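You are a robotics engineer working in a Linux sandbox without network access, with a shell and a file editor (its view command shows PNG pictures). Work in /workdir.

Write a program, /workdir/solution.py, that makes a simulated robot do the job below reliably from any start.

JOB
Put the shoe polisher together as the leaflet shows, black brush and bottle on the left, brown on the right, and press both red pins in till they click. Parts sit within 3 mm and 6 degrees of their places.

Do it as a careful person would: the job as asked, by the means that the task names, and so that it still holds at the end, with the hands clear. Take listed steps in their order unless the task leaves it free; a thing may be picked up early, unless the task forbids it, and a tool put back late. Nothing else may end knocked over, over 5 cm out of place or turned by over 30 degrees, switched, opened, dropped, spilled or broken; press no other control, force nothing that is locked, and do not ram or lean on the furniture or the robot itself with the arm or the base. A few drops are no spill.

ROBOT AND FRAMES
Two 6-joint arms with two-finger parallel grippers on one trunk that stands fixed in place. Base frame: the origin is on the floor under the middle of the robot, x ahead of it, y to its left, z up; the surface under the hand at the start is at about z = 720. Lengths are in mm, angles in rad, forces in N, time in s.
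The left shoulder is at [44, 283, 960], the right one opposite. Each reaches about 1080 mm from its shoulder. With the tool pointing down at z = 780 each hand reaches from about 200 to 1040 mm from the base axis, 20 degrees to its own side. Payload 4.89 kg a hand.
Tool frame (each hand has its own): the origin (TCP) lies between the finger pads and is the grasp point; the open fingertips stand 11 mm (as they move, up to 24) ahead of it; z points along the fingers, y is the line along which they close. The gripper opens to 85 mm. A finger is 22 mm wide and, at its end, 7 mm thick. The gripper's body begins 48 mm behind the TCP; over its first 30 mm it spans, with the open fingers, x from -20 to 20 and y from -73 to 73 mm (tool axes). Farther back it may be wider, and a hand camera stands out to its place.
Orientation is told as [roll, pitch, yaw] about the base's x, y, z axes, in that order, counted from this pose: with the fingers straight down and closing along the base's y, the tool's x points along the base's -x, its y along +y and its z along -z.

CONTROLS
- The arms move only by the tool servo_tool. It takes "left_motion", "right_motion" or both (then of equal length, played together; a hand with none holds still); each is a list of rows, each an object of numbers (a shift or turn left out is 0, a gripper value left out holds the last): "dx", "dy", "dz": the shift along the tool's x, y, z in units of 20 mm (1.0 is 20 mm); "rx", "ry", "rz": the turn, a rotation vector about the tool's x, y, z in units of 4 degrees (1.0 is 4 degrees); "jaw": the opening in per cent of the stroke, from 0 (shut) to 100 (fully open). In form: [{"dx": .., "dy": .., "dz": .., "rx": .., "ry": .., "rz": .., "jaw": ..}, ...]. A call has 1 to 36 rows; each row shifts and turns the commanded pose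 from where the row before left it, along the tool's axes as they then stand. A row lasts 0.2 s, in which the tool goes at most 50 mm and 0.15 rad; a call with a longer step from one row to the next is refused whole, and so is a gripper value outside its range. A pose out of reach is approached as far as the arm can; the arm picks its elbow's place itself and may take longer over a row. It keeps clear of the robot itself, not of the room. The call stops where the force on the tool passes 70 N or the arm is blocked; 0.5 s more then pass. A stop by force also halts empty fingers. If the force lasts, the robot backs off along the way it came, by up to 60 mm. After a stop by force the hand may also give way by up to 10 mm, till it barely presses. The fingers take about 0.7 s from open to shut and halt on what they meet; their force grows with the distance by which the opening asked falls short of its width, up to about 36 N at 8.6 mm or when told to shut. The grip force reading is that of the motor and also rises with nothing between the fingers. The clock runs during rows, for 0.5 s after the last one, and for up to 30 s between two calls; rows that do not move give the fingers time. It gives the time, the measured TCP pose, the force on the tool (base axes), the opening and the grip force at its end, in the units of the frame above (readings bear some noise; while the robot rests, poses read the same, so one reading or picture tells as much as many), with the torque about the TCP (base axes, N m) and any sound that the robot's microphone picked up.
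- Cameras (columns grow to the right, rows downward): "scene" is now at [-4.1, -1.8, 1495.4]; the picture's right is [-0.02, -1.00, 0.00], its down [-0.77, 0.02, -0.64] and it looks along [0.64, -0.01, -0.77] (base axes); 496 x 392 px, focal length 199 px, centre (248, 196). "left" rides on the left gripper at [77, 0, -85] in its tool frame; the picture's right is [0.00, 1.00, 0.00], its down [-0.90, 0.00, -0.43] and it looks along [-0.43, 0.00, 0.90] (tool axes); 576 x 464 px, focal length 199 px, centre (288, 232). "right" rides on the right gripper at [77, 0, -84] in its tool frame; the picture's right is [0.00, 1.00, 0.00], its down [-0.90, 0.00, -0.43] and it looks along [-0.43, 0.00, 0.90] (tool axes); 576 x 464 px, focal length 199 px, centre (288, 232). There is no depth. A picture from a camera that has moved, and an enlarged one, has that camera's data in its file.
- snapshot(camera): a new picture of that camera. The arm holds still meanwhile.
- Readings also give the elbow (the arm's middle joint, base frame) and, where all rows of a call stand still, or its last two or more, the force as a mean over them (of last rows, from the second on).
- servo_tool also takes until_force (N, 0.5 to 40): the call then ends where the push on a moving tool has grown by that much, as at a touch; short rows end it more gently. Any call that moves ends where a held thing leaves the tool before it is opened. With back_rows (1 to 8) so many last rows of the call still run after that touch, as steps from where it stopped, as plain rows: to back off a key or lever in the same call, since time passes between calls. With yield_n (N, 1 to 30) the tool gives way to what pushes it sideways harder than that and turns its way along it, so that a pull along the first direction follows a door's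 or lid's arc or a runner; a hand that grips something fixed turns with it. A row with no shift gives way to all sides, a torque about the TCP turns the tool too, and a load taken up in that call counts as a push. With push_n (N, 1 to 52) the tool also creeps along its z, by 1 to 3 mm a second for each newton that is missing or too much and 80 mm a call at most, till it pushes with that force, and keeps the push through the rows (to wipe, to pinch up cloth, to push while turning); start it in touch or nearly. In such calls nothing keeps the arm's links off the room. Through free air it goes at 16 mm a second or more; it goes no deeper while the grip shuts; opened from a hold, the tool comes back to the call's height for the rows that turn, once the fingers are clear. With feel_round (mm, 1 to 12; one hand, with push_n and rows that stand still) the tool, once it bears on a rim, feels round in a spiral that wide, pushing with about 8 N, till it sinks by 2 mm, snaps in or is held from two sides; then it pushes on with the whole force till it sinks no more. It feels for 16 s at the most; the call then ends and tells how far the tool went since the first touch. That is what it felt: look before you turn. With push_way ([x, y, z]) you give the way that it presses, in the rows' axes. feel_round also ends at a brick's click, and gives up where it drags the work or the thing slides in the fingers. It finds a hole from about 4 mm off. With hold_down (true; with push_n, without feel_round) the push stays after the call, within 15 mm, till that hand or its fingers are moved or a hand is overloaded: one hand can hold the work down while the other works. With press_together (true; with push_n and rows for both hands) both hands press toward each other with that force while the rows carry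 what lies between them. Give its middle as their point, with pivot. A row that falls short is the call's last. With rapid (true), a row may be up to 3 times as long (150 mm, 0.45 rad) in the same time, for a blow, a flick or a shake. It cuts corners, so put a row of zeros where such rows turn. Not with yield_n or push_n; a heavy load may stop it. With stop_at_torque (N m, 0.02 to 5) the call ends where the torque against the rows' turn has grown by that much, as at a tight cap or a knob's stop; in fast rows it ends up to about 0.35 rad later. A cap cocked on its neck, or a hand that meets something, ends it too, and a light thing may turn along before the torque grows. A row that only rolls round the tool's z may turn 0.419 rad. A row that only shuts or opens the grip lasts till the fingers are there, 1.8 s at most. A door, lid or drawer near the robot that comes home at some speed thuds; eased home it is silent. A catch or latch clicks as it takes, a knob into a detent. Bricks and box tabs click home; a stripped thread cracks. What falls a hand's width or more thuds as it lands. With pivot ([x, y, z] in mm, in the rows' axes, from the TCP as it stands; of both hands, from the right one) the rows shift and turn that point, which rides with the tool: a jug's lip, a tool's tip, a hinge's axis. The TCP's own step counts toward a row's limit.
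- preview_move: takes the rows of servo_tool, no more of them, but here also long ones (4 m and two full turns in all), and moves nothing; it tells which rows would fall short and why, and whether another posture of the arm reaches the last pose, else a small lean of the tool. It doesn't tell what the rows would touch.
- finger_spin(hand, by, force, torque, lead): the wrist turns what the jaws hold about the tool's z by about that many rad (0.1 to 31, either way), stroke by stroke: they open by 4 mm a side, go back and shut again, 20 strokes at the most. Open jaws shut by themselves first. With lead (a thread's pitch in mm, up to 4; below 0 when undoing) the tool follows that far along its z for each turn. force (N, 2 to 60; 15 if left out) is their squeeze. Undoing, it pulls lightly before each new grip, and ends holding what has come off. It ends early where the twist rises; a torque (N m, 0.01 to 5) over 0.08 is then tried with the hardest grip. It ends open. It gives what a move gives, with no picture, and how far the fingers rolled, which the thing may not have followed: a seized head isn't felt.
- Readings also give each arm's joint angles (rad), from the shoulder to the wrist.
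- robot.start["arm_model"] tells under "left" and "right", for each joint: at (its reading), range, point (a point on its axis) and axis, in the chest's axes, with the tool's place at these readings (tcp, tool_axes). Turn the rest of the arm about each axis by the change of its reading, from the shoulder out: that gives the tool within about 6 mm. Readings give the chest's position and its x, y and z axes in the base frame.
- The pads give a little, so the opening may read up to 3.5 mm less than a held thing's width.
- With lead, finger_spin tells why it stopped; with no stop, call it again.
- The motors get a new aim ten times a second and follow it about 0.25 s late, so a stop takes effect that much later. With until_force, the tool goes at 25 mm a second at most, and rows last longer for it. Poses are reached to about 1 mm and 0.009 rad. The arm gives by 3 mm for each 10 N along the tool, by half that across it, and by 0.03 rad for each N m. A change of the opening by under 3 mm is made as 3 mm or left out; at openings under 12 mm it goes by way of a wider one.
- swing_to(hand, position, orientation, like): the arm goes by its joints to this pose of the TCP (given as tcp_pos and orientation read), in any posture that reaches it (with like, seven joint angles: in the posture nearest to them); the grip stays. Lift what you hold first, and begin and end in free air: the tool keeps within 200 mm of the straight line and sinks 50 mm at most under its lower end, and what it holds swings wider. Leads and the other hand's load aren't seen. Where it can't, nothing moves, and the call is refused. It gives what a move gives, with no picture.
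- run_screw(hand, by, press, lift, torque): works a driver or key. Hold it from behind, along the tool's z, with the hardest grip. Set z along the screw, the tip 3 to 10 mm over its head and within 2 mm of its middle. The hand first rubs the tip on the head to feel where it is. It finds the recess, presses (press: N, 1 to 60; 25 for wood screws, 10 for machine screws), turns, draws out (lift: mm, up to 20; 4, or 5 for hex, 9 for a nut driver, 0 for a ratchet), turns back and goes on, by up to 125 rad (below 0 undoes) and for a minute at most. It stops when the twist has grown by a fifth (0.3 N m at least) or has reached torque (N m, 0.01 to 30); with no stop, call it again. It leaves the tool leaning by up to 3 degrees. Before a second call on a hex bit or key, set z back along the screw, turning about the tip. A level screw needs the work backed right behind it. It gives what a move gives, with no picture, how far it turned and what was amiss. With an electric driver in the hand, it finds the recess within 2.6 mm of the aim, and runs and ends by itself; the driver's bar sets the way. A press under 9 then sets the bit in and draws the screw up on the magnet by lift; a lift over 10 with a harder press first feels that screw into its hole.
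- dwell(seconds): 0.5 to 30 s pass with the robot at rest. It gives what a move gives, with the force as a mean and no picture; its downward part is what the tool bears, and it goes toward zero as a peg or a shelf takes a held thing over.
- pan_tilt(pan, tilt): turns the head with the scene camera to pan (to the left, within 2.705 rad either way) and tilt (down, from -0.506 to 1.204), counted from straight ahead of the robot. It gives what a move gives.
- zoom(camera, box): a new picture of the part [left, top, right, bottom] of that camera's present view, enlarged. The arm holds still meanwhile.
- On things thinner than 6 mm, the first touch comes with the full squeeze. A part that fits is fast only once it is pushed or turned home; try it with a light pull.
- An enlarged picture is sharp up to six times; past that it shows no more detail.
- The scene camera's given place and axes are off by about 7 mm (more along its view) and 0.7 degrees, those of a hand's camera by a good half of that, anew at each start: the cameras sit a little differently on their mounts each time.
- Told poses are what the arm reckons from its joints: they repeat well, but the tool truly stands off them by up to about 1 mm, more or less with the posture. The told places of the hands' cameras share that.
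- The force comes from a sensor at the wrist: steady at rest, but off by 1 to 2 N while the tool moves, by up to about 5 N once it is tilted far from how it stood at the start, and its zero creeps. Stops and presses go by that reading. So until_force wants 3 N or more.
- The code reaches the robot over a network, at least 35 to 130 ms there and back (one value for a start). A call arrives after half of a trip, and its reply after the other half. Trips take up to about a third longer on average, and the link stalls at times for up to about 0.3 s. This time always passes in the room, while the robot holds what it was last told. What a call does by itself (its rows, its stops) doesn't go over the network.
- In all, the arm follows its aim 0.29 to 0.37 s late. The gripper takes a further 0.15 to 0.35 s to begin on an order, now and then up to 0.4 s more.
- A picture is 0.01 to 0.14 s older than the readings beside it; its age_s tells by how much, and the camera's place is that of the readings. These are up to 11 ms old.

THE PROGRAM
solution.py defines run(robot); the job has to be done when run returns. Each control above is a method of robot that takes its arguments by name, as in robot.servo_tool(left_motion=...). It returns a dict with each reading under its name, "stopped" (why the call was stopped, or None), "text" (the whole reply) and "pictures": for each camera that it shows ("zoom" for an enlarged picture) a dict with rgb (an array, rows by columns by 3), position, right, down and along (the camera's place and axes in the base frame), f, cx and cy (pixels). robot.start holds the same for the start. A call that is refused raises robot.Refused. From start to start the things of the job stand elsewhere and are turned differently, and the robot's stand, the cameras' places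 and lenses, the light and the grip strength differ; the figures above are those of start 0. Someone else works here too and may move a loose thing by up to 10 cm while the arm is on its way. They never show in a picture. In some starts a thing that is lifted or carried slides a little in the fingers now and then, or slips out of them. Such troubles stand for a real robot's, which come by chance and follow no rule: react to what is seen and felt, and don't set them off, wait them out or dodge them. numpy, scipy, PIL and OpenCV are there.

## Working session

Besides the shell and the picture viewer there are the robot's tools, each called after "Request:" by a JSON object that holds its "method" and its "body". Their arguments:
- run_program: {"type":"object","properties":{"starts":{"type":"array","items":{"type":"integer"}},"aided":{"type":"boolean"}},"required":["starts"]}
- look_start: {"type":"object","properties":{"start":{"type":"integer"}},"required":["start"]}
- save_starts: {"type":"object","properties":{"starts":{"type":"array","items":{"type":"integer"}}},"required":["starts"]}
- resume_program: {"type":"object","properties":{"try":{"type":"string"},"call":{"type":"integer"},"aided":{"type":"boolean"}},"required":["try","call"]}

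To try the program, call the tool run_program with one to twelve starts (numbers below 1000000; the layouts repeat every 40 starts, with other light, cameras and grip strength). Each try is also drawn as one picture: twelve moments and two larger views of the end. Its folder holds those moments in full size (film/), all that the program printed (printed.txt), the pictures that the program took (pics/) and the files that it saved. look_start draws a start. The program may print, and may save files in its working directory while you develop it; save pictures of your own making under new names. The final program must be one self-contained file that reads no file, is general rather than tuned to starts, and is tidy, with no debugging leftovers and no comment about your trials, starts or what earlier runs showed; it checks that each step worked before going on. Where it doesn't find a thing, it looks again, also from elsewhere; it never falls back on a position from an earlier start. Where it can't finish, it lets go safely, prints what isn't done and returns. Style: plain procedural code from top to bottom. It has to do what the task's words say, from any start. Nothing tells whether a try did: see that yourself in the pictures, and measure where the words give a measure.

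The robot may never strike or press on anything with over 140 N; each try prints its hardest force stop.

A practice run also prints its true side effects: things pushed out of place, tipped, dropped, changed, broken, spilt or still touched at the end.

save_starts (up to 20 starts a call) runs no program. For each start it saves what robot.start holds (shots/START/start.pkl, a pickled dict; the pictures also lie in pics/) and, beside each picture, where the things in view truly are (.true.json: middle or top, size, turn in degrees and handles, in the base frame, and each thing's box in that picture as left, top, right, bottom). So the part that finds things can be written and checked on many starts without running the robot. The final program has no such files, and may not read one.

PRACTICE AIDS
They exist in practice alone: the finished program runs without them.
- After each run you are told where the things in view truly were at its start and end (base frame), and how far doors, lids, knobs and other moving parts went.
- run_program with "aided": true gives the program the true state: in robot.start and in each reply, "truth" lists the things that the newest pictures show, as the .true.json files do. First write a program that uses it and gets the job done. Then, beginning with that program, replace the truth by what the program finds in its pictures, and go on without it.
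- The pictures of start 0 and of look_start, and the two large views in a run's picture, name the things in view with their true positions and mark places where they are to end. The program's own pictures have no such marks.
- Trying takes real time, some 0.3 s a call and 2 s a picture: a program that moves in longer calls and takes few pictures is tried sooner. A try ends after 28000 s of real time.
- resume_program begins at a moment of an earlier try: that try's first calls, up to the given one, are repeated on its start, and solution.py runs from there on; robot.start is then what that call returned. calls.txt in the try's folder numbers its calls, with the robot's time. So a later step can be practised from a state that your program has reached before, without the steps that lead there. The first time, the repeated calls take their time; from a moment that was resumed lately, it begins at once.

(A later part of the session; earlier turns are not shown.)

Request:
{"method": "run_program", "body": {"starts": [0,1,3,4,6,7,8,12], "aided": true}}

```text
start 0: the program ran to its end; ended at 1330 s after 730 calls; force stops 0; side effects: none; picture: runs/018_start0/film.png
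truly, at the start (base frame, mm): metal flange middle [585.0, 220.0, 747.0], turned 0.0 degrees; black brush wheel middle [695.0, 265.0, 772.0], turned 0.0 degrees; yellow spacer middle [585.0, 320.0, 742.0], turned 180.0 degrees; felt buff middle [695.0, 332.0, 771.0], turned 0.0 degrees; metal flange middle [585.0, 270.0, 747.0], turned 0.0 degrees; green splash guard middle [719.0, 173.0, 789.0], turned -90.0 degrees; black cream bottle middle [459.0, 200.0, 766.0], turned 112.0 degrees; metal flange middle [585.0, -360.0, 747.0], turned 0.0 degrees; brown brush wheel middle [695.0, -406.0, 772.0], turned 0.0 degrees; yellow spacer middle [585.0, -460.0, 742.0], turned 180.0 degrees; felt buff middle [695.0, -472.0, 771.0], turned 0.0 degrees; metal flange middle [585.0, -410.0, 747.0], turned 0.0 degrees; green splash guard middle [703.0, -315.0, 736.0], turned 10.0 degrees; brown cream bottle middle [534.0, -320.0, 766.0], turned -96.0 degrees; red locking pin middle [502.0, 380.0, 731.0], turned -177.0 degrees; red locking pin middle [497.0, -440.0, 736.0], turned 18.0 degrees
truly, at the end (base frame, mm): metal flange middle [600.0, 7.0, 795.0], turned 0.0 degrees; black brush wheel middle [600.0, 26.0, 795.0], turned 180.0 degrees; yellow spacer middle [600.0, 49.0, 795.0], turned 180.0 degrees; felt buff middle [600.0, 68.0, 795.0], turned 180.0 degrees; metal flange middle [600.0, 83.0, 795.0], turned 180.0 degrees; green splash guard middle [720.0, 172.0, 789.0], turned -90.0 degrees; black cream bottle middle [471.0, 177.0, 766.0], turned 113.0 degrees; metal flange middle [600.0, -149.0, 795.0], turned 180.0 degrees; brown brush wheel middle [600.0, -168.0, 795.0], turned 180.0 degrees; yellow spacer middle [600.0, -191.0, 795.0], turned 180.0 degrees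; felt buff middle [600.0, -210.0, 795.0], turned 180.0 degrees; metal flange middle [600.0, -227.0, 795.0], turned 0.0 degrees; green splash guard middle [459.0, -130.0, 736.0], turned 1.0 degrees; brown cream bottle middle [534.0, -321.0, 766.0], turned -96.0 degrees; red locking pin middle [600.0, 95.0, 799.0], turned -21.0 degrees; red locking pin middle [600.0, -238.0, 799.0], turned -132.0 degrees
The flange slipped out of the fingers.
The black bottle slipped out of the fingers.
Not done: the black bottle on the left is not fitted.
Not done: the brown bottle on the right is not fitted.

start 1: the program ran to its end; ended at 752 s after 385 calls; force stops 0; side effects: none; picture: runs/018_start1/film.png
truly, at the start (base frame, mm): metal flange middle [685.0, 320.0, 747.0], turned 0.0 degrees; black brush wheel middle [795.0, 365.0, 772.0], turned 0.0 degrees; yellow spacer middle [685.0, 420.0, 742.0], turned 180.0 degrees; felt buff middle [795.0, 432.0, 771.0], turned 1.0 degrees; metal flange middle [685.0, 370.0, 747.0], turned 0.0 degrees; green splash guard middle [541.0, 320.0, 731.0], turned -72.0 degrees; black cream bottle middle [560.0, 209.0, 766.0], turned -65.0 degrees; metal flange middle [685.0, -260.0, 747.0], turned 0.0 degrees; brown brush wheel middle [795.0, -305.0, 772.0], turned 0.0 degrees; yellow spacer middle [685.0, -360.0, 742.0], turned 180.0 degrees; felt buff middle [795.0, -372.0, 771.0], turned 1.0 degrees; metal flange middle [685.0, -310.0, 747.0], turned 0.0 degrees; green splash guard middle [858.0, -109.0, 736.0], turned 12.0 degrees; brown cream bottle middle [573.0, -291.0, 766.0], turned -145.0 degrees; red locking pin middle [598.0, 258.0, 736.0], turned 119.0 degrees; red locking pin middle [586.0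, -357.0, 736.0], turned 47.0 degrees
truly, at the end (base frame, mm): metal flange middle [700.0, 109.0, 795.0], turned 0.0 degrees; black brush wheel middle [700.0, 128.0, 795.0], turned 180.0 degrees; yellow spacer middle [685.0, 420.0, 742.0], turned 180.0 degrees; felt buff middle [795.0, 432.0, 771.0], turned 0.0 degrees; metal flange middle [685.0, 370.0, 747.0], turned 0.0 degrees; green splash guard middle [559.0, 60.0, 736.0], turned 0.0 degrees; black cream bottle middle [560.0, 209.0, 766.0], turned -65.0 degrees; metal flange middle [700.0, -47.0, 795.0], turned 0.0 degrees; brown brush wheel middle [794.0, -332.0, 771.0], turned 98.0 degrees; yellow spacer middle [685.0, -360.0, 742.0], turned 180.0 degrees; felt buff middle [795.0, -381.0, 772.0], turned 90.0 degrees; metal flange middle [685.0, -310.0, 747.0], turned 0.0 degrees; green splash guard middle [558.0, -122.0, 736.0], turned 1.0 degrees; brown cream bottle middle [573.0, -291.0, 766.0], turned -145.0 degrees; red locking pin middle [598.0, 258.0, 736.0], turned 119.0 degrees; red locking pin middle [586.0, -357.0, 736.0], turned 47.0 degrees
Not done: the brown brush on the right is not fitted.
Not done: the spacer on the left is not fitted.
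Not done: the spacer on the right is not fitted.
Not done: the buff on the left is not fitted.

start 3: the program ran to its end; ended at 1036 s after 480 calls; force stops 0; side effects: none; picture: runs/018_start3/film.png
truly, at the start (base frame, mm): metal flange middle [635.0, 320.0, 747.0], turned 0.0 degrees; black brush wheel middle [745.0, 365.0, 772.0], turned 0.0 degrees; yellow spacer middle [635.0, 420.0, 742.0], turned 180.0 degrees; felt buff middle [745.0, 432.0, 771.0], turned 3.0 degrees; metal flange middle [635.0, 370.0, 747.0], turned 0.0 degrees; green splash guard middle [831.0, 45.0, 734.0], turned -5.0 degrees; black cream bottle middle [506.0, 216.0, 766.0], turned 44.0 degrees; metal flange middle [635.0, -260.0, 747.0], turned 0.0 degrees; brown brush wheel middle [745.0, -305.0, 772.0], turned 0.0 degrees; yellow spacer middle [635.0, -360.0, 742.0], turned 180.0 degrees; felt buff middle [745.0, -372.0, 771.0], turned 3.0 degrees; metal flange middle [635.0, -310.0, 747.0], turned 0.0 degrees; green splash guard middle [689.0, -205.0, 736.0], turned -105.0 degrees; brown cream bottle middle [558.0, -266.0, 766.0], turned -129.0 degrees; red locking pin middle [445.0, 304.0, 738.0], turned -162.0 degrees; red locking pin middle [573.0, -393.0, 736.0], turned 158.0 degrees
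truly, at the end (base frame, mm): metal flange middle [650.0, 108.0, 795.0], turned 0.0 degrees; black brush wheel middle [650.0, 127.0, 795.0], turned 0.0 degrees; yellow spacer middle [650.0, 150.0, 795.0], turned 180.0 degrees; felt buff middle [650.0, 169.0, 795.0], turned 180.0 degrees; metal flange middle [650.0, 184.0, 795.0], turned 0.0 degrees; green splash guard middle [831.0, 45.0, 734.0], turned -5.0 degrees; black cream bottle middle [506.0, 216.0, 766.0], turned 44.0 degrees; metal flange middle [650.0, -48.0, 795.0], turned 180.0 degrees; brown brush wheel middle [650.0, -67.0, 795.0], turned 180.0 degrees; yellow spacer middle [650.0, -90.0, 795.0], turned 0.0 degrees; felt buff middle [650.0, -109.0, 795.0], turned 0.0 degrees; metal flange middle [650.0, -124.0, 795.0], turned 180.0 degrees; green splash guard middle [511.0, -150.0, 736.0], turned -180.0 degrees; brown cream bottle middle [558.0, -266.0, 766.0], turned -129.0 degrees; red locking pin middle [445.0, 304.0, 738.0], turned -162.0 degrees; nailbrush middle [565.0, -550.0, 741.0], turned -84.0 degrees
Not done: the pin on the right is not fitted.
Not done: the black bottle on the left is not fitted.
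Not done: the brown bottle on the right is not fitted.
Not done: the guard on the left is not fitted.

start 4: the program ran to its end; ended at 1232 s after 675 calls; force stops 0; side effects: none; picture: runs/018_start4/film.png
truly, at the start (base frame, mm): metal flange middle [585.0, 320.0, 747.0], turned 0.0 degrees; black brush wheel middle [695.0, 365.0, 772.0], turned 0.0 degrees; yellow spacer middle [585.0, 420.0, 742.0], turned 180.0 degrees; felt buff middle [695.0, 432.0, 771.0], turned 0.0 degrees; metal flange middle [585.0, 370.0, 747.0], turned 0.0 degrees; green splash guard middle [624.0, 272.0, 736.0], turned -75.0 degrees; black cream bottle middle [448.0, 237.0, 766.0], turned 75.0 degrees; metal flange middle [585.0, -262.0, 748.0], turned 90.0 degrees; brown brush wheel middle [695.0, -305.0, 772.0], turned 0.0 degrees; yellow spacer middle [585.0, -360.0, 742.0], turned 180.0 degrees; felt buff middle [695.0, -372.0, 771.0], turned 0.0 degrees; metal flange middle [585.0, -310.0, 747.0], turned 0.0 degrees; green splash guard middle [639.0, -211.0, 750.0], turned -76.0 degrees; brown cream bottle middle [526.0, -246.0, 766.0], turned -4.0 degrees; red locking pin middle [411.0, 348.0, 736.0], turned -81.0 degrees; red locking pin middle [537.0, -354.0, 736.0], turned 40.0 degrees
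truly, at the end (base frame, mm): metal flange middle [600.0, 108.0, 795.0], turned 0.0 degrees; black brush wheel middle [600.0, 127.0, 795.0], turned 0.0 degrees; yellow spacer middle [600.0, 150.0, 795.0], turned -180.0 degrees; felt buff middle [600.0, 169.0, 795.0], turned 0.0 degrees; metal flange middle [600.0, 185.0, 795.0], turned 0.0 degrees; green splash guard middle [461.0, 270.0, 736.0], turned 0.0 degrees; black cream bottle middle [611.0, 31.0, 841.0], turned 44.0 degrees; metal flange middle [600.0, -48.0, 795.0], turned -180.0 degrees; brown brush wheel middle [600.0, -67.0, 795.0], turned 0.0 degrees; yellow spacer middle [600.0, -90.0, 795.0], turned 0.0 degrees; felt buff middle [600.0, -109.0, 795.0], turned 0.0 degrees; metal flange middle [600.0, -125.0, 795.0], turned 180.0 degrees; green splash guard middle [460.0, -151.0, 736.0], turned 0.0 degrees; brown cream bottle middle [526.0, -246.0, 766.0], turned -4.0 degrees; red locking pin middle [600.0, 197.0, 799.0], turned 108.0 degrees; red locking pin middle [600.0, -136.0, 799.0], turned -136.0 degrees
Not done: the black bottle on the left is not fitted.
Not done: the brown bottle on the right is not fitted.
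Not done: the guard on the left is not fitted.
Not done: the guard on the right is not fitted.

start 6: the program ran to its end; ended at 1435 s after 711 calls; force stops 0; side effects: none; picture: runs/018_start6/film.png
truly, at the start (base frame, mm): metal flange middle [635.0, 220.0, 747.0], turned 0.0 degrees; black brush wheel middle [745.0, 265.0, 772.0], turned 0.0 degrees; yellow spacer middle [635.0, 320.0, 742.0], turned 180.0 degrees; felt buff middle [745.0, 332.0, 771.0], turned -1.0 degrees; metal flange middle [635.0, 270.0, 747.0], turned 0.0 degrees; green splash guard middle [844.0, 156.0, 733.0], turned 173.0 degrees; black cream bottle middle [537.0, 201.0, 766.0], turned -115.0 degrees; metal flange middle [635.0, -360.0, 747.0], turned 0.0 degrees; brown brush wheel middle [745.0, -405.0, 772.0], turned 0.0 degrees; yellow spacer middle [635.0, -460.0, 742.0], turned 180.0 degrees; felt buff middle [745.0, -472.0, 771.0], turned -1.0 degrees; metal flange middle [635.0, -410.0, 747.0], turned 0.0 degrees; green splash guard middle [815.0, -151.0, 737.0], turned 24.0 degrees; brown cream bottle middle [545.0, -353.0, 766.0], turned -64.0 degrees; red locking pin middle [478.0, 232.0, 736.0], turned -53.0 degrees; red locking pin middle [514.0, -544.0, 727.0], turned -66.0 degrees
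truly, at the end (base frame, mm): metal flange middle [650.0, 9.0, 795.0], turned 0.0 degrees; black brush wheel middle [650.0, 28.0, 795.0], turned 0.0 degrees; yellow spacer middle [650.0, 51.0, 795.0], turned 0.0 degrees; felt buff middle [650.0, 70.0, 795.0], turned 180.0 degrees; metal flange middle [650.0, 87.0, 795.0], turned 0.0 degrees; green splash guard middle [686.0, 47.0, 803.0], turned -90.0 degrees; black cream bottle middle [649.0, -39.0, 844.0], turned -120.0 degrees; metal flange middle [650.0, -147.0, 795.0], turned 180.0 degrees; brown brush wheel middle [650.0, -166.0, 795.0], turned 0.0 degrees; yellow spacer middle [650.0, -189.0, 795.0], turned 180.0 degrees; felt buff middle [650.0, -208.0, 795.0], turned 0.0 degrees; metal flange middle [650.0, -223.0, 795.0], turned 0.0 degrees; green splash guard middle [685.0, -185.0, 803.0], turned -90.0 degrees; brown cream bottle middle [650.0, -98.0, 844.0], turned -58.0 degrees; red locking pin middle [650.0, 98.0, 799.0], turned 105.0 degrees; red locking pin middle [650.0, -235.0, 799.0], turned -16.0 degrees

start 7: the program ran to its end; ended at 970 s after 542 calls; force stops 0; side effects: none; picture: runs/018_start7/film.png
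truly, at the start (base frame, mm): metal flange middle [735.0, 170.0, 747.0], turned 0.0 degrees; black brush wheel middle [845.0, 215.0, 772.0], turned 0.0 degrees; yellow spacer middle [735.0, 270.0, 742.0], turned 180.0 degrees; felt buff middle [845.0, 282.0, 771.0], turned 1.0 degrees; metal flange middle [735.0, 220.0, 747.0], turned 0.0 degrees; green splash guard middle [904.0, -41.0, 732.0], turned -130.0 degrees; black cream bottle middle [566.0, 149.0, 766.0], turned 123.0 degrees; metal flange middle [735.0, -410.0, 747.0], turned 0.0 degrees; brown brush wheel middle [845.0, -455.0, 772.0], turned -5.0 degrees; yellow spacer middle [735.0, -510.0, 742.0], turned 180.0 degrees; felt buff middle [845.0, -522.0, 771.0], turned 1.0 degrees; metal flange middle [735.0, -460.0, 747.0], turned 0.0 degrees; green splash guard middle [847.0, -370.0, 744.0], turned 29.0 degrees; brown cream bottle middle [628.0, -332.0, 766.0], turned 34.0 degrees; red locking pin middle [601.0, 270.0, 736.0], turned 40.0 degrees; red locking pin middle [619.0, -506.0, 736.0], turned 54.0 degrees
truly, at the end (base frame, mm): metal flange middle [750.0, -42.0, 795.0], turned 180.0 degrees; black brush wheel middle [750.0, -23.0, 795.0], turned 0.0 degrees; yellow spacer middle [750.0, 0.0, 795.0], turned 180.0 degrees; felt buff middle [750.0, 19.0, 795.0], turned 180.0 degrees; metal flange middle [750.0, 34.0, 795.0], turned 180.0 degrees; green splash guard middle [786.0, -4.0, 803.0], turned -90.0 degrees; black cream bottle middle [750.0, -91.0, 844.0], turned 124.0 degrees; metal flange middle [750.0, -198.0, 795.0], turned 180.0 degrees; brown brush wheel middle [750.0, -217.0, 795.0], turned 0.0 degrees; yellow spacer middle [750.0, -240.0, 795.0], turned 180.0 degrees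; felt buff middle [750.0, -259.0, 795.0], turned 180.0 degrees; metal flange middle [750.0, -274.0, 795.0], turned 180.0 degrees; green splash guard middle [786.0, -236.0, 803.0], turned -90.0 degrees; brown cream bottle middle [750.0, -150.0, 844.0], turned 33.0 degrees; red locking pin middle [750.0, 46.0, 799.0], turned 76.0 degrees; red locking pin middle [750.0, -287.0, 799.0], turned -136.0 degrees

start 8: the program ran to its end; ended at 1215 s after 644 calls; force stops 0; side effects: none; picture: runs/018_start8/film.png
truly, at the start (base frame, mm): metal flange middle [685.0, 170.0, 747.0], turned 0.0 degrees; black brush wheel middle [795.0, 215.0, 772.0], turned 0.0 degrees; yellow spacer middle [686.0, 271.0, 742.0], turned 180.0 degrees; felt buff middle [795.0, 282.0, 771.0], turned -1.0 degrees; metal flange middle [685.0, 220.0, 747.0], turned 0.0 degrees; green splash guard middle [599.0, 257.0, 736.0], turned 117.0 degrees; black cream bottle middle [520.0, 13.0, 766.0], turned 133.0 degrees; metal flange middle [685.0, -410.0, 747.0], turned 0.0 degrees; brown brush wheel middle [795.0, -455.0, 772.0], turned 0.0 degrees; yellow spacer middle [685.0, -510.0, 742.0], turned 180.0 degrees; felt buff middle [795.0, -522.0, 771.0], turned -1.0 degrees; metal flange middle [685.0, -460.0, 747.0], turned 0.0 degrees; green splash guard middle [827.0, -371.0, 731.0], turned 85.0 degrees; brown cream bottle middle [559.0, -410.0, 766.0], turned 84.0 degrees; red locking pin middle [550.0, 172.0, 736.0], turned -135.0 degrees; red locking pin middle [599.0, -556.0, 736.0], turned 98.0 degrees
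truly, at the end (base frame, mm): metal flange middle [700.0, -41.0, 795.0], turned -180.0 degrees; black brush wheel middle [700.0, -22.0, 795.0], turned 180.0 degrees; yellow spacer middle [700.0, 1.0, 795.0], turned 0.0 degrees; felt buff middle [700.0, 20.0, 795.0], turned 180.0 degrees; metal flange middle [700.0, 36.0, 795.0], turned 0.0 degrees; green splash guard middle [736.0, -2.0, 803.0], turned -90.0 degrees; black cream bottle middle [700.0, -90.0, 844.0], turned 135.0 degrees; metal flange middle [700.0, -197.0, 795.0], turned 0.0 degrees; brown brush wheel middle [700.0, -216.0, 795.0], turned 0.0 degrees; yellow spacer middle [700.0, -239.0, 795.0], turned 0.0 degrees; felt buff middle [700.0, -258.0, 795.0], turned 180.0 degrees; metal flange middle [700.0, -274.0, 795.0], turned -180.0 degrees; green splash guard middle [736.0, -234.0, 803.0], turned -90.0 degrees; brown cream bottle middle [699.0, -148.0, 844.0], turned 80.0 degrees; red locking pin middle [700.0, 48.0, 799.0], turned 105.0 degrees; red locking pin middle [700.0, -285.0, 799.0], turned -45.0 degrees
Not done: the guard on the right is not fitted.

start 12: the program ran to its end; ended at 1043 s after 552 calls; force stops 0; side effects: none; picture: runs/018_start12/film.png
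truly, at the start (base frame, mm): metal flange middle [585.0, 220.0, 747.0], turned 0.0 degrees; black brush wheel middle [695.0, 265.0, 772.0], turned 0.0 degrees; yellow spacer middle [585.0, 320.0, 742.0], turned 180.0 degrees; felt buff middle [695.0, 332.0, 771.0], turned 1.0 degrees; metal flange middle [585.0, 270.0, 747.0], turned 0.0 degrees; green splash guard middle [831.0, 9.0, 752.0], turned 90.0 degrees; black cream bottle middle [536.0, 175.0, 766.0], turned 27.0 degrees; metal flange middle [585.0, -360.0, 747.0], turned 0.0 degrees; brown brush wheel middle [695.0, -405.0, 772.0], turned 0.0 degrees; yellow spacer middle [585.0, -460.0, 742.0], turned 180.0 degrees; felt buff middle [695.0, -472.0, 771.0], turned 1.0 degrees; metal flange middle [585.0, -410.0, 747.0], turned 0.0 degrees; green splash guard middle [783.0, -283.0, 734.0], turned 29.0 degrees; brown cream bottle middle [473.0, -313.0, 766.0], turned -34.0 degrees; red locking pin middle [554.0, 354.0, 736.0], turned -6.0 degrees; red locking pin middle [547.0, -342.0, 736.0], turned 29.0 degrees
truly, at the end (base frame, mm): metal flange middle [600.0, 8.0, 795.0], turned 0.0 degrees; black brush wheel middle [600.0, 27.0, 795.0], turned 180.0 degrees; yellow spacer middle [600.0, 50.0, 795.0], turned 0.0 degrees; felt buff middle [600.0, 70.0, 795.0], turned -180.0 degrees; metal flange middle [600.0, 85.0, 795.0], turned 0.0 degrees; green splash guard middle [461.0, 170.0, 736.0], turned 0.0 degrees; black cream bottle middle [600.0, -40.0, 844.0], turned 29.0 degrees; metal flange middle [600.0, -148.0, 795.0], turned 180.0 degrees; brown brush wheel middle [600.0, -167.0, 795.0], turned 180.0 degrees; yellow spacer middle [600.0, -190.0, 795.0], turned 0.0 degrees; felt buff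 middle [600.0, -209.0, 795.0], turned 180.0 degrees; metal flange middle [600.0, -224.0, 795.0], turned 180.0 degrees; green splash guard middle [636.0, 47.0, 803.0], turned -90.0 degrees; brown cream bottle middle [601.0, -99.0, 844.0], turned -30.0 degrees; red locking pin middle [600.0, 97.0, 799.0], turned 104.0 degrees; red locking pin middle [600.0, -236.0, 799.0], turned -104.0 degrees
Not done: the guard on the right is not fitted.
```

```bash
cd /workdir && ls && wc -l src/* && ls tries 2>/dev/null | tail -12
```

```text
build.sh
dev
mont.py
pics
runs
shots
solution.py
src
start0
v
   75 src/10_base.py
  265 src/15_shapes.py
  113 src/20_motion.py
  166 src/30_fit.py
  195 src/35_search.py
  282 src/40_table.py
  260 src/50_plan.py
  527 src/60_job.py
 1883 total
```

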